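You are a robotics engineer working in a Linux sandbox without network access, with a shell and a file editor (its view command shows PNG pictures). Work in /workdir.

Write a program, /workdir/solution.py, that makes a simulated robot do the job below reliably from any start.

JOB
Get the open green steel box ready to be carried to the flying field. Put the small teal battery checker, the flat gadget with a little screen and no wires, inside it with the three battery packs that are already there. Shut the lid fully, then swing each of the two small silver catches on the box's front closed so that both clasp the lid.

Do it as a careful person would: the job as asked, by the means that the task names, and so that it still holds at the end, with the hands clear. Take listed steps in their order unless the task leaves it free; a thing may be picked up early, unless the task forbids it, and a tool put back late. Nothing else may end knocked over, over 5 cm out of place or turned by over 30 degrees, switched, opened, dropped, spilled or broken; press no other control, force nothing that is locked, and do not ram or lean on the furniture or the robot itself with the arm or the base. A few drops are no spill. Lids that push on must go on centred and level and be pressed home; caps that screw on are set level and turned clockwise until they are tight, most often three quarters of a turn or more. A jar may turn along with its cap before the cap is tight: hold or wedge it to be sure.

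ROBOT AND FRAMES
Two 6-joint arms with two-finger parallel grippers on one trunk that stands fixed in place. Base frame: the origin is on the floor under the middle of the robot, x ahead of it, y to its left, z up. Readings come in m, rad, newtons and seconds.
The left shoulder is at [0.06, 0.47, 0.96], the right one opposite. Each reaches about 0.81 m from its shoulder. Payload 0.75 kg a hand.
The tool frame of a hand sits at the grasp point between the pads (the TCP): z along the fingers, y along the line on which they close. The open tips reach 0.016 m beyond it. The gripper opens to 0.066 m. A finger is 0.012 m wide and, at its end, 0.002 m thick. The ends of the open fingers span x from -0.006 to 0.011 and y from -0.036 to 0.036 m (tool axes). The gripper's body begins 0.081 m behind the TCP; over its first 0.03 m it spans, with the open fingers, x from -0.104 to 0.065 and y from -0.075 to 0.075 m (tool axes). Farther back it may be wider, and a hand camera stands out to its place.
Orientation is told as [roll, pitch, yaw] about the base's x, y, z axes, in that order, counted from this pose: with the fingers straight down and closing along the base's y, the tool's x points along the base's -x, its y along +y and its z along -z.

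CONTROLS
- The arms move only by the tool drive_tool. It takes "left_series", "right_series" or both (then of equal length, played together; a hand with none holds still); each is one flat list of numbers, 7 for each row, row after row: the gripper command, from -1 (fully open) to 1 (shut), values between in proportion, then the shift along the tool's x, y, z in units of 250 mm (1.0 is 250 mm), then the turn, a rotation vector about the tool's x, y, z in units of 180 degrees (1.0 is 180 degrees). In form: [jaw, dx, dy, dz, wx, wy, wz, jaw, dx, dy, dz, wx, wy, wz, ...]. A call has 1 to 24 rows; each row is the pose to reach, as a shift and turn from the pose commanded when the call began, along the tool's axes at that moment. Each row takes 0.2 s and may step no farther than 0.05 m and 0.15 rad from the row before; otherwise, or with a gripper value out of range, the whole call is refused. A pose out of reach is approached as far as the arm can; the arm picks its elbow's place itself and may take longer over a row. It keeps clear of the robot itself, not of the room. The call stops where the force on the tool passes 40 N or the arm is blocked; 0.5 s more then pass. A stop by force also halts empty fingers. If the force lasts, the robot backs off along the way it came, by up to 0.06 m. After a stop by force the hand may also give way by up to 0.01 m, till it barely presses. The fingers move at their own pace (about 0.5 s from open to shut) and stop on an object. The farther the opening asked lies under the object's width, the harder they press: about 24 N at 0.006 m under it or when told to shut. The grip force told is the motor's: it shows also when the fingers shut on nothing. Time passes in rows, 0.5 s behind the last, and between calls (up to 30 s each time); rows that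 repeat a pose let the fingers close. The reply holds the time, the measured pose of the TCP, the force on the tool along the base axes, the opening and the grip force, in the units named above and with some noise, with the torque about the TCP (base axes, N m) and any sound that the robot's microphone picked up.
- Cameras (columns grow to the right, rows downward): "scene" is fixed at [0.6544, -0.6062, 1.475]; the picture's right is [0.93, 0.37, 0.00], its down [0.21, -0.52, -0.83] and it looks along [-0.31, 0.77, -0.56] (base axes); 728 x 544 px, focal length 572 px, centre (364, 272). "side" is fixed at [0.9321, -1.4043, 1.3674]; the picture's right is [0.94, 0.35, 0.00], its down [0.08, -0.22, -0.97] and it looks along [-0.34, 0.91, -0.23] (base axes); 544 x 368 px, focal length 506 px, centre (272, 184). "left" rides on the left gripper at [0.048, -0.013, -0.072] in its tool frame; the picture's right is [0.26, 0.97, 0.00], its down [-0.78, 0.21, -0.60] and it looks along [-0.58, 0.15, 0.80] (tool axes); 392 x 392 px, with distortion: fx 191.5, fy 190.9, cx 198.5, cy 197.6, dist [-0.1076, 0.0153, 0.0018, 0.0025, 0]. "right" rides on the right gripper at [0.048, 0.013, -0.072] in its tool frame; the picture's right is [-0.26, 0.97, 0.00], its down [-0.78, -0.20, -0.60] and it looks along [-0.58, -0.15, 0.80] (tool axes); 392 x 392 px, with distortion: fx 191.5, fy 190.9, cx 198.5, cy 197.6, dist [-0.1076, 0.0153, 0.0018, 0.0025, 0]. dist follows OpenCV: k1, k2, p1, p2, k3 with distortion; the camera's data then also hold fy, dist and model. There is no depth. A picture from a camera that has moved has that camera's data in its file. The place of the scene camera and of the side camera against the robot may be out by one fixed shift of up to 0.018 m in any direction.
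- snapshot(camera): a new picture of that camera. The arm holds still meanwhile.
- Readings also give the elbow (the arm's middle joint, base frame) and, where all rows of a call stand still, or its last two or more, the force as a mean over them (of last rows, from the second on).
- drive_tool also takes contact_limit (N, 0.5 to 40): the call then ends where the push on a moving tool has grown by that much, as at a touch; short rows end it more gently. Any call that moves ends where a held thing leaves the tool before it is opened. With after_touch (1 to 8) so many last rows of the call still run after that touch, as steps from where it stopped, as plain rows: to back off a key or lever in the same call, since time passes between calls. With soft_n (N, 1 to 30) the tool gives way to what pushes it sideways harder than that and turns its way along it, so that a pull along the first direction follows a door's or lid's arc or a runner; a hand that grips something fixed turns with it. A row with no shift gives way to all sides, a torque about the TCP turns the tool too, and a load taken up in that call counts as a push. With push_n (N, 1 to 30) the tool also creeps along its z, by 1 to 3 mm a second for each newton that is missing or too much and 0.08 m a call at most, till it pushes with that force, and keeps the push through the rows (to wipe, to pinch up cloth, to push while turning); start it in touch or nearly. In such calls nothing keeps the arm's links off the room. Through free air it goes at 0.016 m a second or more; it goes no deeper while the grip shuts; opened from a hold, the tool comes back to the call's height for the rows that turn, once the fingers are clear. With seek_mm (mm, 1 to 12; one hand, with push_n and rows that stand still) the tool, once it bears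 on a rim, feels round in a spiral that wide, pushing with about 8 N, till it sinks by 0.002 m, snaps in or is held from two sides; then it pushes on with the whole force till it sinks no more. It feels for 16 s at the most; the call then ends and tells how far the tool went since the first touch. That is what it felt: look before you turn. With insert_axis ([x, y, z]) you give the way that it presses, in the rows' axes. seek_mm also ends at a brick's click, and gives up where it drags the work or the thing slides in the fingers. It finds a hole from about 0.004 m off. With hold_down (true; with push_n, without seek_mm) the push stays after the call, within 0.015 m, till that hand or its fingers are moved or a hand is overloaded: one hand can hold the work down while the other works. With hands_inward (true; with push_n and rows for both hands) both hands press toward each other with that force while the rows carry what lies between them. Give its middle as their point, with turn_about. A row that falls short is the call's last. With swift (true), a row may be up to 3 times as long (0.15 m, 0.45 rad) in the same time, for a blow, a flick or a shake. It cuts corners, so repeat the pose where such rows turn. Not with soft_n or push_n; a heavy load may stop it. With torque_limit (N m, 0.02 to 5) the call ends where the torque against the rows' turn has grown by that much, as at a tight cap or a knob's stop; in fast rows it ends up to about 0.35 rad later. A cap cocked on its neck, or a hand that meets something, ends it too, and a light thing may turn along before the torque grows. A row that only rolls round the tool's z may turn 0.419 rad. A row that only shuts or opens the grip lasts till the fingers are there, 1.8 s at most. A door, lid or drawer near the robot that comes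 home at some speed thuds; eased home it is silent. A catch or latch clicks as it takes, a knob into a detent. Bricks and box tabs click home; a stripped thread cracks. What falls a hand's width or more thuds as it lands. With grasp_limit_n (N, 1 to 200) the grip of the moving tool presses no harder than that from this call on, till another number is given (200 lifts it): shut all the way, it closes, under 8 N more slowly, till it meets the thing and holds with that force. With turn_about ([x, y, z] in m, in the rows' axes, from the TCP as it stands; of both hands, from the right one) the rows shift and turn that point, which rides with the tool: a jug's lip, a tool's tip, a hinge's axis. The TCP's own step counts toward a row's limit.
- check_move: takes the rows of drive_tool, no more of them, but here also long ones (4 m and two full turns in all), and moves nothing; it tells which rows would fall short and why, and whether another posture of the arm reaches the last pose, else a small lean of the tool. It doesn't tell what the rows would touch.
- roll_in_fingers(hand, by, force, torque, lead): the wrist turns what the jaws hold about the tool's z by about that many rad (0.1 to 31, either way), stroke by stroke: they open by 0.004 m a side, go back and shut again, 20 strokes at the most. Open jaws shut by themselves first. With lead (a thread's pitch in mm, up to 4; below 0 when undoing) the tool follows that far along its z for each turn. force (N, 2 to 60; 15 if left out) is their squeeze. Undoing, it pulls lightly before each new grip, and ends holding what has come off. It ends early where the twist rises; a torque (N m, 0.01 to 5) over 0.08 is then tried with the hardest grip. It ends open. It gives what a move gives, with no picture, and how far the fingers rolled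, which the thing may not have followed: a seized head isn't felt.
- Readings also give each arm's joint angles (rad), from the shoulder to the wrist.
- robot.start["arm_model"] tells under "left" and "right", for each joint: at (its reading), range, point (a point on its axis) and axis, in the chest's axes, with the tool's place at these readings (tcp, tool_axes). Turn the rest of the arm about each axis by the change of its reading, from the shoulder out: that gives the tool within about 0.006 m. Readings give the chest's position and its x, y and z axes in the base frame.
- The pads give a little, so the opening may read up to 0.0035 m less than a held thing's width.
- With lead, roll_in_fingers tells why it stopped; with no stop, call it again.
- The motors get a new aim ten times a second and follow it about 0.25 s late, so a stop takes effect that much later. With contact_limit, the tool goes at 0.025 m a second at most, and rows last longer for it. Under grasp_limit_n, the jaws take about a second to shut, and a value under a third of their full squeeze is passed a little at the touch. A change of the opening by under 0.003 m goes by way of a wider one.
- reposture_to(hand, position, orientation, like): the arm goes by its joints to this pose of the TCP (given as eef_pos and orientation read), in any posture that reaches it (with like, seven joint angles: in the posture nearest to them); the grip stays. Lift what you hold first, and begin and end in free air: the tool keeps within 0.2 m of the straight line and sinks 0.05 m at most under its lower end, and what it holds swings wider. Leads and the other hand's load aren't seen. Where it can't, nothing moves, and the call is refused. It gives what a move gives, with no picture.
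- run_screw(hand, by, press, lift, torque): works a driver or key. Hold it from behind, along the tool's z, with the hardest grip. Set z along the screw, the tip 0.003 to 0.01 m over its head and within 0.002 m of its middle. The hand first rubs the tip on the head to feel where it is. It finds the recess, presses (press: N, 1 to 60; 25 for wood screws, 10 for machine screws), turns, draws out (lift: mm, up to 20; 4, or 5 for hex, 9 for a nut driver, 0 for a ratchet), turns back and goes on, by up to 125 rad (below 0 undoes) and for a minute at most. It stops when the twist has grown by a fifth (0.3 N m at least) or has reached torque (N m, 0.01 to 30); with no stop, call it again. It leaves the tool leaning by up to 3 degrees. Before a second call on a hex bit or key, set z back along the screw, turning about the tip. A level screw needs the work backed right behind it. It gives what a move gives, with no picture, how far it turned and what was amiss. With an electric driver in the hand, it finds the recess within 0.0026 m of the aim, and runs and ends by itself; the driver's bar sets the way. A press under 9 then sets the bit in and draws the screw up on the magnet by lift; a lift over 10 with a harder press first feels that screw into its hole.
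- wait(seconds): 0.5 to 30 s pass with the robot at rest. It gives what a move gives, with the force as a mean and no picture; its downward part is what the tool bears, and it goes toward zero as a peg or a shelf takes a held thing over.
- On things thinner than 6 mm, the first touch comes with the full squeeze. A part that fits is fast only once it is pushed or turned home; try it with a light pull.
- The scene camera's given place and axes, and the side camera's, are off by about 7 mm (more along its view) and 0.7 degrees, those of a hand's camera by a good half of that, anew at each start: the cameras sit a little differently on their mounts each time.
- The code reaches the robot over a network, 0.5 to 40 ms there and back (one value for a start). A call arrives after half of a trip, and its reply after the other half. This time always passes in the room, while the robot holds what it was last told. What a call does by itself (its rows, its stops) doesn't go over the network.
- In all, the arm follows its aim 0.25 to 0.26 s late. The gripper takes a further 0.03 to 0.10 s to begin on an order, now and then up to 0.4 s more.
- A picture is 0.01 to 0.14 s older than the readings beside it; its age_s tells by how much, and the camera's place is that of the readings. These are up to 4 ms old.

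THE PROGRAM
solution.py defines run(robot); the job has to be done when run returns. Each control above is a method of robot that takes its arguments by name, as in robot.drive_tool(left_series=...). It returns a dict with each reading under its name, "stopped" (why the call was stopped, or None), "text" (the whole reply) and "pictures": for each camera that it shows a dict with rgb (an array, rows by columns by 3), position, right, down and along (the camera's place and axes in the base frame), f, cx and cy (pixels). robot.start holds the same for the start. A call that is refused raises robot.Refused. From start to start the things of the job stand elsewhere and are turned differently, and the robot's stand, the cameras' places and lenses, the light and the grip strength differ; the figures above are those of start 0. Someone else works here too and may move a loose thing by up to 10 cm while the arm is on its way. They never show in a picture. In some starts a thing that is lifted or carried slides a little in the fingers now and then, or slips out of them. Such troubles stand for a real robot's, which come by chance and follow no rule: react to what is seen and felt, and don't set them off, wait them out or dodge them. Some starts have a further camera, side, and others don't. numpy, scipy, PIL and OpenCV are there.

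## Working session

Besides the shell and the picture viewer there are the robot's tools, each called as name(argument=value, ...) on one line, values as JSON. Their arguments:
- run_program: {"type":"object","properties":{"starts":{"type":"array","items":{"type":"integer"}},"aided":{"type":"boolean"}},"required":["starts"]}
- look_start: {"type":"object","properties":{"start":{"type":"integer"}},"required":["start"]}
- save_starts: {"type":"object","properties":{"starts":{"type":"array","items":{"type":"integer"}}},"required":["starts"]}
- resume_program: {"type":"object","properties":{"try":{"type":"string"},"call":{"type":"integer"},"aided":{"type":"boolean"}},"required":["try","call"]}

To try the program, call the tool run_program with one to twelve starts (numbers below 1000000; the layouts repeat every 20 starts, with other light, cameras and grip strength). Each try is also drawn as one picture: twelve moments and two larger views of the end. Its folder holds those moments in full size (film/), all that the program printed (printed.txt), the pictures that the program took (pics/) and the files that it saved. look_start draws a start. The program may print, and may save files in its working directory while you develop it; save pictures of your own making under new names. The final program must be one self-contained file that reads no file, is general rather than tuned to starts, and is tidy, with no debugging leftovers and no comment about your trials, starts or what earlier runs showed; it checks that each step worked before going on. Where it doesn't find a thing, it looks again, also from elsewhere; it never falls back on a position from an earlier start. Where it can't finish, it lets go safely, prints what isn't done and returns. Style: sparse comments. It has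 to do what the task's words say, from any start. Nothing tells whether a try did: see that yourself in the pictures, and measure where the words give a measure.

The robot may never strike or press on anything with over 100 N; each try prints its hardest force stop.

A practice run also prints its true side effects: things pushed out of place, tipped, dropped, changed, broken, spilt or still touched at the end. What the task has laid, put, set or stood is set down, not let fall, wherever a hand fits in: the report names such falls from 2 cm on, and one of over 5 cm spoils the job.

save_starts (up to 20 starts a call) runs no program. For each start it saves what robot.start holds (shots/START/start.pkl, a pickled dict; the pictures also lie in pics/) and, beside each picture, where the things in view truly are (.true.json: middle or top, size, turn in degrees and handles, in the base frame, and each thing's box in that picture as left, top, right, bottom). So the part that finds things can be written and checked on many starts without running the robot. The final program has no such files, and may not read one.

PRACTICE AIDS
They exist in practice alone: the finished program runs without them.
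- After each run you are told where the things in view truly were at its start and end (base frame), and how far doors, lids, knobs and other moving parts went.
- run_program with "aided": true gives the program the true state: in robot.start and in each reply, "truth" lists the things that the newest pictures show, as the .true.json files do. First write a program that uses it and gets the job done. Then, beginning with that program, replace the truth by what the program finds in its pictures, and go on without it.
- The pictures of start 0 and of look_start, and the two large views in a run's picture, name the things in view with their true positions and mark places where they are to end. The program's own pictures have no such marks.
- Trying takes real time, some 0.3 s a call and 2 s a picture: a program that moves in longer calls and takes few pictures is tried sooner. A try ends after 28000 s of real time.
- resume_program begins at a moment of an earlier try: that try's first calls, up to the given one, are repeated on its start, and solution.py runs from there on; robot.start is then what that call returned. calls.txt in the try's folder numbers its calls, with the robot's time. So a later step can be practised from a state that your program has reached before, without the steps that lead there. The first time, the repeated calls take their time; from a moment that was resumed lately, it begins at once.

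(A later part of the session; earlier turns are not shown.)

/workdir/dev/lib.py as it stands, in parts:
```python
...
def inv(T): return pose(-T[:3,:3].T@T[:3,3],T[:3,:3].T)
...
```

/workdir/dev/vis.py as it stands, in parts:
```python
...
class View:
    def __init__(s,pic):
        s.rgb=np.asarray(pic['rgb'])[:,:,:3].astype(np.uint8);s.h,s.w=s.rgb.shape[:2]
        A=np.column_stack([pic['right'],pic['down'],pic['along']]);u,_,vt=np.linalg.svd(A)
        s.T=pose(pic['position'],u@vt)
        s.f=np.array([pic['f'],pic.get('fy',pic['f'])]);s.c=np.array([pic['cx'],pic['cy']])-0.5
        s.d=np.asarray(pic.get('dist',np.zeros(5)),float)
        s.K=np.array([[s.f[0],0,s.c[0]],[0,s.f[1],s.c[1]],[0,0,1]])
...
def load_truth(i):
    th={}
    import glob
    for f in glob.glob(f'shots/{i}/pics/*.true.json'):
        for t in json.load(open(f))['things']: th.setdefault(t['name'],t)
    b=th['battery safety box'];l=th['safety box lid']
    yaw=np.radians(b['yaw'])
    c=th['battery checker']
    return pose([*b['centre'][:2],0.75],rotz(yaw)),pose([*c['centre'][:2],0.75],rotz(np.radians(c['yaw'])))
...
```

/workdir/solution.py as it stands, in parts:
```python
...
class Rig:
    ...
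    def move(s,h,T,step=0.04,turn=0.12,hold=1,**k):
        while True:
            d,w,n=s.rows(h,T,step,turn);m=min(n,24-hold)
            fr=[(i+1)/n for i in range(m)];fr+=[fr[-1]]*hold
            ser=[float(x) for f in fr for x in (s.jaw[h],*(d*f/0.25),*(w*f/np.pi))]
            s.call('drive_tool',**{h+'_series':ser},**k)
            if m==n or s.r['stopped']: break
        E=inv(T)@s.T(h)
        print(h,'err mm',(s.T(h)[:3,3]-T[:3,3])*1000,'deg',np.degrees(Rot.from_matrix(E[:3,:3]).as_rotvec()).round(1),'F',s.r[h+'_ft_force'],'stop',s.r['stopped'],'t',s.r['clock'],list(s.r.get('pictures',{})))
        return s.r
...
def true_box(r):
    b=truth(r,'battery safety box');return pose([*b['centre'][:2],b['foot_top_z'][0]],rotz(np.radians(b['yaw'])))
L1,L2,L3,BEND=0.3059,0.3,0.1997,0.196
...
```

```bash
cd /workdir; mkdir -p src; cat > src/a_geom.py <<'E'
"""Put the battery checker into the steel box, shut the lid and close both catches."""
import itertools

import cv2
import numpy as np

X, Y, Z = np.eye(3)
HANDS = ("left", "right")
BENCH = 0.75  # usual bench height, the first guess for the searches


class Trouble(Exception):
    """A step that cannot be finished."""


# ---------------------------------------------------------------- geometry

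def unit(v):
    return np.asarray(v, float) / np.linalg.norm(v)


def turn(w):
    return cv2.Rodrigues(np.asarray(w, float))[0]


def turn_vector(R):
    w = np.array([R[2, 1] - R[1, 2], R[0, 2] - R[2, 0], R[1, 0] - R[0, 1]]) / 2
    s, c = np.linalg.norm(w), (np.trace(R) - 1) / 2
    if s < 1e-6:
        return w if c > 0 else cv2.Rodrigues(R)[0].ravel()
    return w * np.arctan2(s, c) / s


def pose(p=(0, 0, 0), R=np.eye(3)):
    T = np.eye(4)
    T[:3, :3], T[:3, 3] = R, p
    return T


def inverse(T):
    return pose(-T[:3, :3].T @ T[:3, 3], T[:3, :3].T)


def carry(T, points):
    return np.asarray(points, float) @ T[:3, :3].T + T[:3, 3]


def shifted(T, d):
    return pose(T[:3, 3] + d, T[:3, :3])


def twist_pose(x):
    return pose(x[3:], turn(x[:3]))


def twist(T):
    return np.r_[turn_vector(T[:3, :3]), T[:3, 3]]


def axes(z, x):
    z = unit(z)
    x = unit(np.asarray(x, float) - z * np.dot(x, z))
    return np.column_stack([x, np.cross(z, x), z])


def flat_pose(x, y, z, yaw):
    return pose((x, y, z), turn(Z * yaw))


def heading(v):
    return np.arctan2(v[1], v[0])


def wrap(a):
    return (a + np.pi) % (2 * np.pi) - np.pi


def line(A, B, step=0.03, angle=0.1):
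    """Poses from A (left out) to B, evenly spaced."""
    d = twist(inverse(A) @ B)
    n = int(np.ceil(max(np.linalg.norm(d[3:]) / step, np.linalg.norm(d[:3]) / angle, 1)))
    return [A @ twist_pose(d * (k + 1) / n) for k in range(n)]


def jacobian(f, n, h=1e-5):
    f0 = f(np.zeros(n))
    return np.stack([(f(e * h) - f0) / h for e in np.eye(n)], -1)


# -------------------------------------------------------------- kinematics

UPPER, FORE, HAND, CROOK = 0.3059, 0.3, 0.1997, 0.196
LOW = np.array([-2.9, -1.7, 0.42, -2.8, -1.7, -2.9])
HIGH = np.array([2.9, 1.17, 2.9, 2.8, 2.1, 2.9])


class Chain:
    """One arm: waist, shoulder, elbow and a roll-pitch-roll wrist."""

    def __init__(self, start, hand):
        model = start["arm_model"][hand]
        self.hand = hand
        self.shoulder = np.add(start["chest position"], model["point"][1])
        s = np.sign(model["axis"][0][2])
        self.signs = np.array([s, 1, 1, s, 1, s])

    def joints(self, reply):
        return np.delete(reply[self.hand + "_joint angles"], 2) * self.signs

    def reading(self, reply):
        roll, pitch, yaw = reply[self.hand + "_orientation"]
        R = turn(Z * yaw) @ turn(Y * pitch) @ turn(X * roll) @ np.diag([-1.0, 1, -1])
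        return pose(reply[self.hand + "_eef_pos"], R)

    def elbow(self, q):
        lean = q[1] + CROOK
        return self.shoulder + turn(Z * q[0]) @ [np.sin(lean), 0, np.cos(lean)] * UPPER

    def forward(self, q):
        F = turn(Z * q[0]) @ turn(Y * (q[1] + q[2]))
        R = F @ turn(Z * q[3]) @ turn(Y * q[4]) @ turn(Z * q[5])
        return pose(self.elbow(q) + F[:, 2] * FORE + R[:, 2] * HAND, R)

    def solve(self, T, near=None):
        """Joint angles for a tool pose, or None beyond reach."""
        w = T[:3, 3] - T[:3, 2] * HAND - self.shoulder
        d = np.linalg.norm(w)
        if not 0.1 < d < UPPER + FORE:
            return None
        waist = heading(w)
        lift = np.arccos(w[2] / d) - np.arccos((UPPER**2 + d * d - FORE**2) / (2 * UPPER * d)) - CROOK
        bend = np.pi + CROOK - np.arccos((UPPER**2 + FORE**2 - d * d) / (2 * UPPER * FORE))
        M = (turn(Z * waist) @ turn(Y * (lift + bend))).T @ T[:3, :3]
        both = [np.array([waist, lift, bend, np.arctan2(s * M[1, 2], s * M[0, 2]),
                          s * np.arccos(np.clip(M[2, 2], -1, 1)), np.arctan2(s * M[2, 1], -s * M[2, 0])])
                for s in (1, -1)]
        return both[0] if near is None else min(both, key=lambda q: np.abs(wrap(q - near)).sum())

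    @staticmethod
    def load(q):
        """Gravity's moment on shoulder and elbow, about 1 at full stretch."""
        out = q[1] + q[2]
        hand = HAND * (np.sin(out) * np.cos(q[4]) + np.cos(out) * np.cos(q[3]) * np.sin(q[4]))
        outer = 1.5 * FORE * np.sin(out) + 0.5 * hand
        return np.array([0, 2.2 * UPPER * np.sin(q[1] + CROOK) + outer, outer, 0, 0, 0])


E
cat > src/b_vision.py <<'E'
# ------------------------------------------------------------------ vision

class View:
    """A picture with its camera."""

    def __init__(self, picture):
        self.rgb = np.asarray(picture["rgb"], np.float32)[:, :, :3]
        self.size = np.array(self.rgb.shape[1::-1])
        u, _, vt = np.linalg.svd(np.column_stack([picture["right"], picture["down"], picture["along"]]))
        self.pose = pose(picture["position"], u @ vt)
        self.f = np.array([picture["f"], picture.get("fy", picture["f"])])
        self.centre = np.array([picture["cx"], picture["cy"]]) - 0.5
        self.dist = np.asarray(picture.get("dist", np.zeros(5)), float)
        self.hidden = np.zeros(self.rgb.shape[:2], np.float32)
        smooth = cv2.GaussianBlur(self.rgb, (0, 0), 0.8)
        self.tone = np.sqrt(smooth + 4)
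        r, g, b = np.log(smooth + 6).transpose(2, 0, 1)
        self.green = np.clip((np.minimum(g - r, g - b) + 0.06) / 0.18, 0, 1)
        self.teal = np.clip((np.minimum(g, b) - r - 0.05) / 0.3, 0, 1)

    def project(self, P):
        depth = np.maximum(P[..., 2], 1e-3)
        x, y = P[..., 0] / depth, P[..., 1] / depth
        k1, k2, p1, p2, k3 = self.dist
        r2 = np.minimum(x * x + y * y, 4)
        gain = 1 + r2 * (k1 + r2 * (k2 + r2 * k3))
        u = x * gain + 2 * p1 * x * y + p2 * (r2 + 2 * x * x)
        v = y * gain + 2 * p2 * x * y + p1 * (r2 + 2 * y * y)
        return np.stack([u, v], -1) * self.f + self.centre

    def on_plane(self, uv, height):
        """Where the rays of pixels meet a level plane."""
        K = np.array([[self.f[0], 0, self.centre[0]], [0, self.f[1], self.centre[1]], [0, 0, 1]])
        xy = cv2.undistortPoints(np.asarray(uv, float).reshape(-1, 1, 2), K, self.dist).reshape(-1, 2)
        rays = np.column_stack([xy, np.ones(len(xy))]) @ self.pose[:3, :3].T
        eye = self.pose[:3, 3]
        return eye + rays * ((height - eye[2]) / np.minimum(rays[:, 2], -1e-3))[:, None]

    def shows(self, uv, margin=3):
        inside = ((uv > margin) & (uv < self.size - 1 - margin)).all(-1)
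        return inside & (sample(self.hidden, uv) < 0.1)


def sample(image, uv):
    flat = uv.reshape(-1, 2).astype(np.float32)
    grid = np.vstack([flat, np.zeros((1024 - len(flat) % 1024, 2), np.float32)]).reshape(-1, 1024, 2)
    out = cv2.remap(image, grid, None, cv2.INTER_LINEAR, borderMode=cv2.BORDER_REPLICATE)
    return out.reshape(-1, *image.shape[2:])[:len(flat)].reshape(uv.shape[:-1] + image.shape[2:])


def panel(low, high, T=np.eye(4)):
    """A rectangle between two corners that share one coordinate: a corner and two sides."""
    sides = np.diag(np.subtract(high, low))
    return np.vstack([carry(T, low), sides[sides.any(1)] @ T[:3, :3].T])


def walls(low, high):
    (x0, y0, z0), (x1, y1, z1) = low, high
    return [panel(low, (x1, y0, z1)), panel((x0, y1, z0), high),
            panel(low, (x0, y1, z1)), panel((x1, y0, z0), high)]


class Shape:
    """Rectangles, each in the thing's own colour (paint 1) or not (paint 0)."""

    def __init__(self, colour, painted, bare):
        self.colour = colour
        self.panels = np.array(painted + bare)
        self.paint = np.r_[np.ones(len(painted)), np.zeros(len(bare) + 1)]

    def cast(self, eye, points):
        corner, rays = self.panels[:, 0], points - eye
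        normal = np.cross(self.panels[:, 1], self.panels[:, 2])
        t = ((corner - eye) * normal).sum(1) / (rays @ normal.T + 1e-15)
        hit = t > 0
        for side in (self.panels[:, 1], self.panels[:, 2]):
            side = side / (side**2).sum(1)[:, None]
            along = ((eye - corner) * side).sum(1) + t * (rays @ side.T)
            hit &= (along >= 0) & (along <= 1)
        t = np.where(hit, t, np.inf)
        return np.where(hit.any(1), t.argmin(1), -1), t.min(1)

    def edges(self, view, M):
        """Visible edge points, their pixels and normals, and how the paint changes across them."""
        eye = inverse(M)[:3, 3]
        sides = {tuple(np.round(2 * p + d, 4)): (p, d) for a, u, w in self.panels
                 for p, d in ((a, u), (a, w), (a + u, w), (a + w, u))}
        P, D = [], []
        for p, d in sides.values():
            n = int(np.clip(np.linalg.norm(d) * view.f[0] / np.linalg.norm(p + d / 2 - eye) / 3, 2, 70))
            P.append(p + d * ((np.arange(n) + 0.5) / n)[:, None])
            D.append(np.tile(unit(d), (n, 1)))
        P, D = np.vstack(P), np.vstack(D)
        far = np.linalg.norm(P - eye, axis=1)
        across = np.cross(P - eye, D)
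        broadside = np.linalg.norm(across, axis=1) / far
        across *= (1.5 / view.f[0] / (broadside + 1e-9))[:, None]
        before, after = self.cast(eye, P - across)[0], self.cast(eye, P + across)[0]
        keep = ((1 - self.cast(eye, P)[1]) * far < 0.002) & (before != after) & (broadside > 0.15)
        keep &= carry(M, P)[:, 2] > 0.02
        P, D, across = P[keep], D[keep], across[keep]
        uv = view.project(carry(M, P))
        normal = (view.project(carry(M, P + D * 1e-3)) - uv)[:, ::-1] * [-1, 1]
        normal /= np.linalg.norm(normal, axis=1)[:, None] + 1e-12
        normal *= np.sign(((view.project(carry(M, P + across)) - uv) * normal).sum(1))[:, None]
        return P, uv, normal, (self.paint[after] - self.paint[before])[keep]


def peak_offsets(response, offsets, reach):
    """For each row the offset and height of its peak, nearer ones preferred."""
    best = (response * np.exp(-0.5 * (offsets / reach)**2)).argmax(1)
    rows, k = np.arange(len(best)), np.clip(best, 1, len(offsets) - 2)
    a, b, c = response[rows, k - 1], response[rows, k], response[rows, k + 1]
    fine = np.clip(0.5 * (a - c) / np.minimum(a - 2 * b + c, -1e-6), -1, 1)
    return offsets[k] + fine * (offsets[1] - offsets[0]), b * (best == k)


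def best_aim(view, shape, M, span):
    """The turn of the camera, within span, that lays the shape's outline best on its colour."""
    P, uv, normal, change = shape.edges(view, M)
    keep = (change != 0) & (np.abs(uv - view.size / 2) < view.size / 2 + 30).all(1)
    colour = cv2.GaussianBlur(getattr(view, shape.colour), (0, 0), 2)
    pan = np.linspace(-span, span, 2 * int(span * view.f[0] / 3.5) + 3)
    turns = np.array([turn(w) for w in itertools.product(pan, pan, np.linspace(-0.7, 0.7, 5) * span)])
    uv = view.project(carry(M, P[keep]) @ turns.transpose(0, 2, 1))
    step = sample(colour, uv + 4 * normal[keep]) - sample(colour, uv - 4 * normal[keep])
    return pose(R=turns[(step * change[keep] * view.shows(uv)).sum(1).argmax()]) @ M


class Fit:
    """A shape laid on a picture's edges: its pose M in the camera, covariance and share of edges found."""

    def __init__(self, view, shape, M, prior, span=0.0, reaches=(10, 8, 6, 5, 4, 3, 3, 2.5, 2.5)):
        expected, weight = M, np.linalg.inv(prior)
        self.M, self.cov, self.share, self.count = M, prior, 0.0, 0
        if span:
            M = best_aim(view, shape, M, span)
        for reach in reaches:
            P, uv, normal, change = shape.edges(view, M)
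            keep = view.shows(uv, 4) & ((change != 0) | (reach < 4))
            if keep.sum() < 12:
                return
            P, uv, normal, change = P[keep], uv[keep], normal[keep], change[keep]
            offsets = np.arange(-reach - 2, reach + 2.01, 0.5)
            probes = uv[:, None] + normal[:, None] * offsets[None, :, None]
            colour, tone = sample(getattr(view, shape.colour), probes), sample(view.tone, probes)
            step = np.maximum((colour[:, 8:] - colour[:, :-8]) * change[:, None], 0)
            slope = np.linalg.norm(tone[:, 5:-3] - tone[:, 3:-5], axis=2)
            if reach >= 4:
                response = step * np.sqrt(np.minimum(slope, 1.5)) / 0.2
            else:
                response = slope * np.where(change[:, None] != 0, np.minimum(step * 3, 1), 0.6) / 0.12
            found, height = peak_offsets(response * view.shows(probes[:, 4:-4], 0), offsets[4:-4], reach)
            trust = np.clip(height - 0.5, 0, 1) * np.where(change != 0, 1, 0.4)
            target = uv + normal * found[:, None]

            def miss(x):
                return ((view.project(carry(M @ twist_pose(x), P)) - target) * normal).sum(1)

            for _ in range(3):
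                r, J = miss(np.zeros(6)), jacobian(miss, 6)
                w = trust / (1 + (3 * r / reach)**2)**2 / (reach / 2)**2
                H = J.T @ (J * w[:, None]) + weight
                M = M @ twist_pose(-np.linalg.solve(H, J.T @ (w * r) + weight @ twist(inverse(expected) @ M)))
        self.pixels, self.good = uv, (np.abs(r) < 1.5) & (trust > 0.2)
        self.M, self.cov = M, np.linalg.inv(H)
        self.count = int((self.good & (change != 0)).sum())
        self.share = self.count / max((change != 0).sum(), 1)


def search(view, parts, colour, guesses, height, steps, scale):
    """The flat pose at which the parts (sets of corners) cover most of a colour and least else."""
    gain = cv2.resize((colour - 0.35) * (1 - view.hidden), None, fx=1 / scale, fy=1 / scale,
                      interpolation=cv2.INTER_AREA)
    to_camera = inverse(view.pose)

    def score(g):
        cover = np.zeros(gain.shape, np.uint8)
        M = to_camera @ flat_pose(g[0], g[1], height, g[2])
        for corners in parts:
            uv = np.clip((view.project(carry(M, corners)) + 0.5) / scale - 0.5, -2000, 2000)
            cv2.fillConvexPoly(cover, cv2.convexHull((uv * 16).astype(np.int32)), 1, shift=4)
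        return float(gain[cover > 0].sum())

    results = []
    for g in sorted(map(np.array, guesses), key=score)[-4:]:
        best = score(g)
        for size in (1, 0.5, 0.25, 0.125):
            for _ in range(12):
                near = [g + s * size * e for e in np.diag(steps) for s in (1, -1)]
                scores = [score(n) for n in near]
                if max(scores) <= best:
                    break
                best, g = max(scores), near[int(np.argmax(scores))]
        results.append((best, flat_pose(g[0], g[1], height, g[2])))
    return [T for _, T in sorted(results, key=lambda item: -item[0])]


def blobs(mask, least):
    """Centres and areas of a mask's patches, largest first."""
    _, _, stats, centres = cv2.connectedComponentsWithStats(mask.astype(np.uint8))
    order = 1 + np.argsort(-stats[1:, 4])
    return [(centres[k], stats[k, 4]) for k in order if stats[k, 4] >= least]


def corners(low, high):
    return np.array(list(itertools.product(*zip(low, high))))


E
cat > src/c_things.py <<'E'
# ------------------------------------------------------------------ things
# Box frame: origin under its middle, x to the right along its front, y toward the hinge.

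BOX = np.array([0.15, 0.09, 0.109])
HINGE = np.array([0, 0.092, 0.111])
LID_OPEN = np.radians(105)


def lid_pose(angle):
    return pose(HINGE, turn(-X * angle)) @ pose(-HINGE)


def box_shape(lid):
    x, y, z = BOX
    L = lid_pose(lid)
    painted = walls((-x, -y, 0), BOX) + [
        panel((-x, -y, 0.003), (x, y, 0.003)),
        panel((-0.152, -0.092, 0.112), (0.152, 0.09, 0.112), L),
        panel((-0.0355, -0.1125, 0.114), (0.0355, -0.088, 0.114), L)]
    label = panel((-0.049, -y - 3e-4, 0.037), (0.049, -y - 3e-4, 0.0735))
    return Shape("green", painted, [label])


def find_box(view, lid):
    """Flat poses at which the box may stand in a view, best first."""
    mask = cv2.morphologyEx(np.uint8(view.green * (1 - view.hidden) > 0.7), cv2.MORPH_OPEN, np.ones((5, 5)))
    patches = blobs(cv2.morphologyEx(mask, cv2.MORPH_CLOSE, np.ones((11, 11))), 600)
    if not patches:
        return []
    x, y, _ = view.on_plane(patches[0][0], BENCH + 0.1)[0]
    near = np.linspace(-0.15, 0.15, 7)
    guesses = itertools.product(x + near, y + near, np.arange(18) * np.pi / 9)
    parts = [corners(BOX * [-1, -1, 0], BOX), carry(lid_pose(lid), corners(BOX * [-1, -1, 1], BOX))]
    return search(view, parts, view.green, guesses, BENCH, (0.025, 0.025, 0.17), 4)


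E
cat > dev/t11.py <<'E'
import pickle,time,sys
exec(''.join(open(f'src/{n}.py').read() for n in('a_geom','b_vision','c_things')))
from dev.vis import load_truth
np.set_printoptions(precision=1,suppress=True,linewidth=200,floatmode='fixed')
for i in range(20):
    s=pickle.load(open(f'shots/{i}/start.pkl','rb'));B,_=load_truth(i);out=[]
    for c in('scene','side'):
        v=View(s['pictures'][c]);t=time.time()
        F=[Fit(v,box_shape(LID_OPEN),inverse(v.pose)@T,np.diag([0.015,0.015,0.1,0.03,0.03,0.02])**2) for T in find_box(v,LID_OPEN)]
        f=max(F,key=lambda f:f.count);e=twist(inverse(B)@v.pose@f.M)
        out.append(f'{c} {f.share:.2f} {f.count} {np.degrees(e[2]):.1f} {e[3:]*1000} {time.time()-t:.1f}s')
    print(i,*out)
E
python3 -m dev.t11
```

```text
0 scene 0.89 504 0.8 [6.4 1.9 0.7] 0.3s side 0.85 223 0.6 [ 7.1 15.6  7.7] 0.2s
1 scene 0.60 296 0.2 [ 6.0 -9.4 -0.4] 0.3s side 0.82 296 0.7 [ 0.8 12.4 -5.7] 0.2s
2 scene 0.82 315 0.5 [  0.3  -8.7 -10.3] 0.2s side 0.88 291 1.3 [ -6.0 -14.8   4.1] 0.2s
3 scene 0.88 416 -0.8 [  9.0  -5.2 -14.7] 0.3s side 0.80 208 0.4 [ 7.5 -6.6 -5.8] 0.2s
4 scene 0.75 293 -0.5 [ 14.9  18.7 -14.5] 0.2s side 0.88 291 0.5 [-10.7   9.3   9.8] 0.2s
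5 scene 0.82 338 1.0 [-14.0 -11.6  -5.2] 0.3s side 0.88 276 0.2 [-4.7  2.4  2.6] 0.2s
6 scene 0.86 512 0.1 [-12.1 -12.6  -2.5] 0.3s side 0.92 360 -0.1 [-3.4 -1.5  0.7] 0.2s
7 scene 0.92 419 -0.7 [12.6 20.3 12.7] 0.3s side 0.95 191 0.1 [-10.1   9.7 -17.2] 0.2s
8 scene 0.81 324 -0.3 [12.5 10.9  1.1] 0.3s side 0.89 345 -0.5 [12.4  8.6 -3.9] 0.2s
9 scene 0.75 326 1.2 [-11.6 -21.5 -22.9] 0.3s side 0.90 182 0.1 [-25.0  -6.1  -2.2] 0.2s
10 scene 0.64 290 -0.4 [  1.7  -1.5 -16.2] 0.3s side 0.94 362 -0.1 [ 8.9  1.0 -5.8] 0.2s
11 scene 0.69 346 0.3 [ 0.1 37.6  7.8] 0.3s side 0.52 199 4.8 [-13.6  80.4 -11.9] 0.2s
12 scene 0.82 304 0.3 [-10.7  -2.9 -22.0] 0.2s side 0.83 231 -0.0 [-8.5 -2.5 -5.7] 0.2s
13 scene 0.82 429 0.2 [ -0.2  -9.7 -22.1] 0.3s side 0.88 284 0.7 [-14.3 -13.0  -7.8] 0.2s
14 scene 0.87 534 0.8 [-7.7  9.8 -8.7] 0.3s side 0.92 345 0.5 [ -5.8   3.5 -10.4] 0.2s
15 scene 0.77 344 0.5 [ -7.6 -11.5  10.6] 0.3s side 0.88 200 0.0 [-1.8  3.0 -4.3] 0.2s
16 scene 0.91 570 -0.4 [14.5  3.0  4.2] 0.3s side 0.85 327 0.4 [-4.1  2.9  4.0] 0.2s
17 scene 0.80 404 -0.0 [-1.6  4.4  2.7] 0.3s side 0.71 255 0.1 [17.1  2.0  3.8] 0.2s
18 scene 0.86 426 0.8 [-15.9  -4.5  -8.8] 0.3s side 0.85 206 1.4 [-6.2 -6.3 -4.1] 0.2s
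19 scene 0.74 365 -0.7 [ -5.7   5.9 -14.2] 0.3s side 0.88 435 -0.6 [ -0.3 -12.3  -0.6] 0.3s
```

```bash
cd /workdir; cat > src/d_est.py <<'E'
# ------------------------------------------------------------- calibration

class Belief:
    """A Kalman filter over each arm's joint offsets, droop and camera mount, and the box's pose."""

    ARM_SPREAD = np.array([25, 15, 20, 45, 25, 25, 8, 8, 6, 6, 6, 3, 3, 3]) * 1e-3
    BOX_AT = slice(28, 32)

    def __init__(self):
        self.x = np.zeros(32)
        self.P = np.diag(np.r_[self.ARM_SPREAD, self.ARM_SPREAD, 0.03, 0.03, 0.008, 0.03]**2)

    def part(self, hand, x):
        return (self.x if x is None else x)[14 * HANDS.index(hand):][:14]

    def offsets(self, hand, q, x=None):
        part = self.part(hand, x)
        return part[:6] + Chain.load(q) * np.r_[0, part[6:8], 0, 0, 0]

    def mount(self, hand, x=None):
        return twist_pose(self.part(hand, x)[8:])

    def box(self, x=None):
        return flat_pose(*(self.x if x is None else x)[self.BOX_AT])

    def put_box(self, T):
        self.x[self.BOX_AT] = *T[:3, 3], heading(T[:3, 0])

    def loosen_box(self, shift, angle):
        self.P[self.BOX_AT, self.BOX_AT] += np.diag([shift, shift, 0, angle])**2

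    def spread(self, miss):
        H = jacobian(lambda d: miss(self.x + d), len(self.x))
        return H, H @ self.P @ H.T

    def surprise(self, miss, noise):
        r = miss(self.x)
        return float(np.sqrt(r @ np.linalg.solve(self.spread(miss)[1] + noise, r)))

    def update(self, miss, noise):
        """Learn from a measurement; miss(x) is how far the state x is from explaining it."""
        before = self.x.copy()
        for _ in range(2):
            H, S = self.spread(miss)
            gain = self.P @ H.T @ np.linalg.inv(S + noise)
            self.x = before - gain @ (miss(self.x) + H @ (before - self.x))
        self.P -= gain @ H @ self.P
        self.P = (self.P + self.P.T) / 2


E
cat > src/e_arm.py <<'E'
# ------------------------------------------------------------------ motion

FULL_OPEN = 0.066


class Arm(Chain):
    """Drives one arm to true poses, making up for its offsets, sag and joint friction."""

    def __init__(self, robot, hand, belief):
        super().__init__(robot.start, hand)
        self.robot, self.belief = robot, belief
        self.reply = robot.start
        self.q = self.measured(self.reading(robot.start), self.joints(robot.start))
        self.slack = np.zeros(6)
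        self.opening = FULL_OPEN
        self.lens = inverse(self.reading(robot.start)) @ View(robot.start["pictures"][hand]).pose

    def measured(self, T, near):
        q = self.solve(T, near)
        return near if q is None or near[2] < 0.3 else near + wrap(q - near)

    def friction(self, q):
        return (np.array([2.6, 2.5, 6.5, 2.1, 4.5, 3.3]) + self.load(q) * [0, 20.4, 2.5, 0, 0, 0]) * 1e-3

    def sag(self, q):
        return self.load(q) * [0, -0.027, -0.0093, 0, 0, 0]

    def tool(self, q=None, x=None):
        q = self.q if q is None else q
        return self.forward(q + self.belief.offsets(self.hand, q, x))

    def camera(self, q=None, x=None):
        return self.tool(q, x) @ self.belief.mount(self.hand, x) @ self.lens

    def aim(self, T, near=None):
        """Joint readings that put the tool truly at T, or None."""
        q = self.solve(T, near)
        if q is None:
            return None
        q = q - self.belief.offsets(self.hand, q)
        return q if (q > LOW).all() and (q < HIGH).all() else None

    @property
    def width(self):
        return self.reply[self.hand + "_gripper_width"]

    def look(self):
        view = View(self.robot.snapshot(camera=self.hand)["pictures"][self.hand])
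        q = self.measured(view.pose @ inverse(self.lens), self.q)
        self.slack, self.q = self.slack + self.q - q, q
        view.pose = self.camera()
        view.hidden = finger_mask(view, inverse(self.belief.mount(self.hand) @ self.lens), self.width)
        return view

    def drive(self, path, rest=1, touch=False, **options):
        """Play a path of joint readings, a row each. Returns why it stopped, or None."""
        aims, last, slack = [self.q + self.slack + self.sag(self.q)], self.q, self.slack
        for q in path:
            play = self.friction(q)
            slack = np.clip(slack + 10 * (q - last), -play, play)
            if len(aims) == 1:
                aims.append(last + slack + self.sag(last))
            aims.append(q + slack + self.sag(q))
            last = q
        poses = [self.forward(aims[0])]
        for q in aims[1:]:
            poses += line(poses[-1], self.forward(q), 0.047, 0.14)
        poses += [poses[-1]] * rest
        jaw = float(np.clip(1 - 2 * self.opening / FULL_OPEN, -1, 1))
        before, stopped = self.q, None
        for first in range(0, len(poses) - 1, 24):
            rows = []
            for T in poses[first + 1:first + 25]:
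                d = twist(inverse(poses[first]) @ T)
                rows += [jaw, *(d[3:] / 0.25).tolist(), *(d[:3] / np.pi).tolist()]
            self.reply = self.robot.drive_tool(**{self.hand + "_series": rows}, **options)
            stopped = self.reply["stopped"]
            if stopped:
                break
        self.q = self.measured(self.reading(self.reply), self.joints(self.reply))
        self.slack = np.zeros(6) if stopped else wrap(aims[-1] - self.sag(self.q) - self.q)
        if not touch and not stopped:
            play = self.friction(self.q)
            sliding = (np.abs(self.q - before) > 0.006) & (np.abs(slack) > 0.99 * self.friction(last))
            self.slack = np.where(sliding, slack, np.clip(self.slack, -play, play))
        return stopped

    def joint_path(self, poses, near):
        path = []
        for T in poses:
            q = self.aim(T, near)
            if q is None or np.abs(q - near).max() > 0.7:
                return None
            path.append(q)
            near = q
        return path

    def follow(self, poses, **options):
        path = self.joint_path(poses, self.q)
        if path is None:
            raise Trouble(f"the {self.hand} arm cannot reach")
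        return self.drive(path, **options)

    def move(self, T, step=0.02, **options):
        return self.follow(line(self.tool(), T, step), **options)

    def swing_path(self, a, b):
        ends = self.forward(a), self.forward(b)
        d = twist(inverse(ends[0]) @ ends[1])
        n = int(np.ceil(max(np.linalg.norm(d[3:]) / 0.03, np.abs(b - a).max() / 0.1, 1)))
        return [a + (b - a) * (k + 1) / n for k in range(n)]

    def grip(self, opening, **options):
        self.opening = opening
        return self.drive([], rest=4, touch=True, **options)


E
cat > dev/hook.py <<'E'


import pickle as _pk
np.set_printoptions(precision=1,suppress=True,linewidth=200,floatmode='fixed')
class _Spy:
    def __init__(s,robot): s.r=robot;s.start=robot.start;s.Refused=robot.Refused;s.log=[];s.last=robot.start
    def __getattr__(s,n):
        f=getattr(s.r,n)
        def g(**k):
            r=f(**k);s.log.append((n,k,r));s.last={**s.last,**r}
            extra=[l for l in r['text'].split('\n') if not l.startswith(('clock','left_','right_','chest','taken','left joints','right joints'))]
            if extra or r['stopped']: print('   [%d]'%len(s.log),r['stopped'],extra)
            return r
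        return g
def _truth(spy,name):
    for r in [l[2] for l in spy.log[::-1]]+[spy.start]:
        for t in r.get('truth',[]):
            if t['name']==name: return t
_run=run
def run(robot):
    spy=_Spy(robot)
    try: _run(spy)
    finally: _pk.dump((spy.start,spy.log),open('log.pkl','wb'))
E
cat > dev/e3.py <<'E'
def finger_mask(v,M,w):
    m=np.zeros(v.hidden.shape,np.uint8)
    a=np.array([[-5,125],[148,130],[146,160],[75,300],[20,400],[-5,400]]);b=np.array([[247,172],[270,160],[400,228],[400,400],[285,400],[262,350]])
    for p in(a,b):
        p=p.copy()
        if inverse(M)[1,3]>0: p[:,0]=396-p[:,0];p[:,1]+=4
        cv2.fillPoly(m,[p.astype(np.int32)],1)
    return m.astype(np.float32)
FLOOR=np.diag([0.003]*3+[0.0007]*3)**2
def see(arm,bel,lid,span=0.1):
    v=arm.look();M=inverse(v.pose)@bel.box();f=Fit(v,box_shape(lid),M,np.diag([0.08]*3+[0.03]*3)**2,span)
    miss=lambda x:twist(inverse(f.M)@inverse(arm.camera(x=x))@bel.box(x))
    print(arm.hand,'share %.2f'%f.share,f.count,'miss',miss(bel.x)*1000,'surprise %.1f'%bel.surprise(miss,f.cov+FLOOR))
    if f.share>0.5: bel.update(miss,f.cov+FLOOR)
def rep(a,T): print('   ',a.hand,'err',twist(inverse(T)@a.tool())*1000,a.reply[a.hand+'_ft_force'])
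def go(a,T): a.drive(a.swing_path(a.q,a.aim(T)));rep(a,T)
def run(robot):
    bel=Belief();b=_truth(robot,'battery safety box');bel.put_box(flat_pose(*b['centre'][:2],0.75,np.radians(b['yaw'])))
    L,R=Arm(robot,'left',bel),Arm(robot,'right',bel);D=np.diag([-1.,1,-1])
    go(R,pose((0.3,-0.47,1.15),D))
    for a,views in((L,[((-0.05,-0.15,0.25),(0.3,0.1,-1)),((-0.1,-0.17,0.18),(0.1,0.5,-1)),((0,-0.13,0.22),(0.6,0.2,-1))]),(R,[((0.05,-0.15,0.25),(0.1,0.4,-1)),((0.1,-0.17,0.18),(-0.3,0.5,-1)),((0.08,-0.13,0.25),(0.3,0.5,-1))])):
        for p,z in views:
            go(a,bel.box()@pose(p,axes(z,-Y)));see(a,bel,LID_OPEN)
        if a is L: go(L,pose((0.3,0.4,1.15),D))
    print(bel.x*1000)
    # fingers against the bench
    go(R,pose((0.62,-0.17,0.87),axes((0.4,0.25,-1),(-1,-0.5,0))))
    for w in(0.066,0.044,0.022,0.0):
        R.grip(w);R.look()
    R.grip(0.066);R.move(shifted(R.tool(),Z*0.15))
    # right camera sees the left hand
    go(R,pose((0.36,-0.18,1.0),axes((0.1,1,-0.75),(0,-1,0))))
    for x in((0,-1,0),(-1,0,0)):
        go(L,pose((0.38,0.03,0.98),axes((0,0,-1),x) if x[0] else axes((0,0,-1),(0,1,0))));R.look();robot.snapshot(camera='scene')
    go(R,pose((0.3,-0.47,1.15),D))
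    B=bel.box();t=np.radians(35);G=pose((0,-0.098,0.113),axes((np.sin(t),np.cos(t),0),-X))
    go(L,B@pose((-0.05,-0.1,0.36),axes((0.3,0,-1),-X)))
    go(L,B@lid_pose(LID_OPEN)@shifted(G,-G[:3,2]*0.06));L.look()
    L.move(B@lid_pose(LID_OPEN)@G,0.01);L.look()
    prev=105
    for a in(90,75,60,45):
        P=[B@lid_pose(np.radians(k))@G for k in np.arange(prev-3,a-0.1,-3)];L.follow(P,touch=True);rep(L,P[-1]);prev=a
        L.look();print(a,_truth(robot,'safety box lid')['now']);robot.wait(seconds=1);robot.snapshot(camera='scene');print(a,_truth(robot,'safety box lid')['now'])
E
cat > build.sh <<'E'
#!/bin/bash
# build.sh [extra files]: sources, then extras
cat src/*.py "$@" > solution.py; python3 -c "import ast;ast.parse(open('solution.py').read())"
E
chmod +x build.sh; ./build.sh dev/e3.py dev/hook.py; python3 - <<'E'
from dev.vis import *
ALL=pickle.load(open('v/all2.pkl','rb'))
for run in('004_start0','004_start8'):
  for h in('left','right'):
    X=np.array([(inv(tool(a[2],h))@a[3].T)[:3,3] for a in ALL if a[0]==run and a[1]==h]);print(X.mean(0),X.std(0))
E
```

```text
[ 0.0475 -0.0126 -0.0723] [0.0002 0.0003 0.0002]
[ 0.0481  0.0127 -0.0722] [0.0001 0.0002 0.0002]
[ 0.0476 -0.0132 -0.0722] [0.0003 0.0003 0.0002]
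[ 0.0481  0.0125 -0.0724] [0.0001 0.0001 0.0002]
```

run_program(starts=[0], aided=true)

```text
start 0: the program ran to its end; ended at 78 s after 54 calls; force stops 0; side effects: pack box lid is still touched; picture: runs/005_start0/film.png
truly, at the start (base frame, m): battery checker middle [0.631, -0.071, 0.761], turned 0.0 degrees; battery safety box middle [0.461, 0.102, 0.805], turned -52.0 degrees; safety box lid middle [0.553, 0.175, 0.952], turned to 105.0 degrees (shut 0.0, open 105.0); left box catch middle [0.325, 0.113, 0.823], turned to 60.0 degrees (shut 0.0, open 60.0); right box catch middle [0.441, -0.033, 0.823], turned to 60.0 degrees (shut 0.0, open 60.0); battery pack middle [0.402, 0.148, 0.77], turned -50.0 degrees; battery pack middle [0.431, 0.179, 0.765], turned -52.0 degrees; battery pack middle [0.459, 0.209, 0.765], turned -53.0 degrees; red battery wire middle [0.447, 0.086, 0.761]; red battery wire middle [0.469, 0.122, 0.761]; black battery wire middle [0.455, 0.092, 0.761]; black battery wire middle [0.477, 0.129, 0.761]; red battery wire middle [0.493, 0.156, 0.761]; black battery wire middle [0.501, 0.162, 0.761]
truly, at the end (base frame, m): battery checker middle [0.631, -0.071, 0.761], turned 0.0 degrees; battery safety box middle [0.461, 0.102, 0.805], turned -52.0 degrees; safety box lid middle [0.473, 0.112, 0.918], turned to 35.7 degrees (shut 0.0, open 105.0); left box catch middle [0.325, 0.113, 0.823], turned to 60.0 degrees (shut 0.0, open 60.0); right box catch middle [0.441, -0.033, 0.823], turned to 60.0 degrees (shut 0.0, open 60.0); red battery wire middle [0.447, 0.086, 0.761]; black battery wire middle [0.455, 0.092, 0.761]; battery pack middle [0.402, 0.148, 0.77], turned -50.0 degrees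; red battery wire middle [0.469, 0.122, 0.761]; orange pack's plug middle [0.479, 0.055, 0.757], turned -141.0 degrees; black battery wire middle [0.477, 0.129, 0.761]; purple pack's plug middle [0.5, 0.091, 0.757], turned -141.0 degrees; battery pack middle [0.431, 0.179, 0.765], turned -52.0 degrees; red battery wire middle [0.493, 0.156, 0.761]; black battery wire middle [0.501, 0.162, 0.761]; green pack's plug middle [0.524, 0.124, 0.757], turned -142.0 degrees
truly, parts that move: safety box lid turns from 0 (shut) to 105 (open) degrees: 105 at the start, 35.7 to 105 on the way, 35.7 at the end; left box catch turns from 0 (shut) to 60 (open) degrees: 60 at the start, 60 to 60 on the way, 60 at the end; right box catch turns from 0 (shut) to 60 (open) degrees: 60 at the start, 60 to 60 on the way, 60 at the end; rear right motor turns from 0 (shut) to 360 (open) degrees: -0 at the start, -0 to -0 on the way, -0 at the end; pitch stick turns from -25 (shut) to 25 (open) degrees: 0 at the start, 0 to 0 on the way, 0 at the end; pitch stick gimbal turns from -22 (shut) to 22 (open) degrees: -0 at the start, -0 to -0 on the way, -0 at the end; radio power switch turns from -18 (shut) to 18 (open) degrees: -18 at the start, -18 to -18 on the way, -18 at the end; throttle stick turns from -25 (shut) to 25 (open) degrees: -25 at the start, -25 to -25 on the way, -25 at the end
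    right err [-1.0 10.0  2.0  0.8  0.8  2.5] [10.8, -0.4, 9.3]
    left err [-8.3  3.7  3.8 -0.0 -1.1  1.7] [2.0, -1.0, 6.8]
left share 0.84 321 miss [ 43.1 -28.8 -35.1  17.9   5.4   7.7] surprise 1.5
    left err [  1.4  -1.3 -11.1  -1.0   2.0  -1.5] [1.6, -0.6, 3.4]
left share 0.88 342 miss [-3.6 -7.3  0.1  0.6  0.4  2.6] surprise 1.6
    left err [ 7.1  0.1  4.8  2.7 -1.4  2.9] [4.2, -11.3, -3.9]
left share 0.83 319 miss [ 1.8  1.8 -2.6  1.0  0.0  0.4] surprise 1.1
    left err [-3.7 11.9 -2.7 -1.8  0.8  0.6] [9.7, -4.4, 5.3]
    right err [ 6.6 -0.5 -3.0 -2.4  1.5  2.6] [-9.1, -16.0, -4.6]
right share 0.87 351 miss [  0.7  56.0  -9.9 -13.5   1.7   9.0] surprise 1.4
    right err [ 1.0  4.9 -3.9  1.6 -2.2 -1.4] [12.6, 12.7, -1.4]
right share 0.88 352 miss [ 1.0  5.6  2.2 -0.7 -1.1 -1.8] surprise 1.5
    right err [-5.5 -2.7  7.8 -0.4  0.4 -1.4] [-9.1, -17.7, -5.5]
right share 0.92 307 miss [ 0.6 -1.0  1.6  0.1  0.1 -1.3] surprise 1.0
[ -17.8   -3.6   -3.2   50.0  -13.7   -1.1   -1.0    0.3   -0.6    4.0   -0.1   -1.1    1.7    1.9   -9.0   -8.9    0.9   46.6   -5.1    7.4   -3.8   -0.5   -4.2   -2.3    0.4    0.7   -0.7   -0.4
  461.8  107.5  752.9 -898.7]
    right err [ 6.2  2.6 -8.3 -0.9 -1.5 -0.4] [-18.4, -9.5, 1.2]
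    right err [-3.4  2.9 -3.5  3.6  2.0 -1.3] [13.0, 5.5, -1.2]
    left err [-5.7 -1.8  4.5  1.3 -2.1 -0.4] [-10.4, 15.6, -3.5]
    left err [-3.2  5.5  1.8 -0.6 -1.0 -1.2] [-7.2, 8.1, -1.1]
    right err [-7.6 -2.8 -2.1 -1.5  1.1  0.7] [2.3, 1.1, -7.1]
    left err [-5.6 -2.0  0.7  1.2  0.9  1.2] [13.3, -17.6, 10.4]
    left err [-0.5 -0.3  0.2 -1.1  2.7 -0.0] [-20.9, 4.9, -7.3]
    left err [ 3.3 -4.7 -1.6  0.6  1.7  0.6] [21.0, -9.6, 3.7]
90 100.2
90 100.1
    left err [ 0.5  2.3 -8.2 -1.6 -0.5  1.9] [16.3, -11.7, 4.4]
75 84.5
75 84.4
    left err [-0.3  1.9 -6.2 -0.8 -0.2 -1.2] [2.2, -0.4, 4.0]
60 50.9
60 50.6
    left err [ 2.6  3.7 -5.6 -0.4  0.0  0.3] [1.1, -1.1, 4.8]
45 35.9
45 35.7
```

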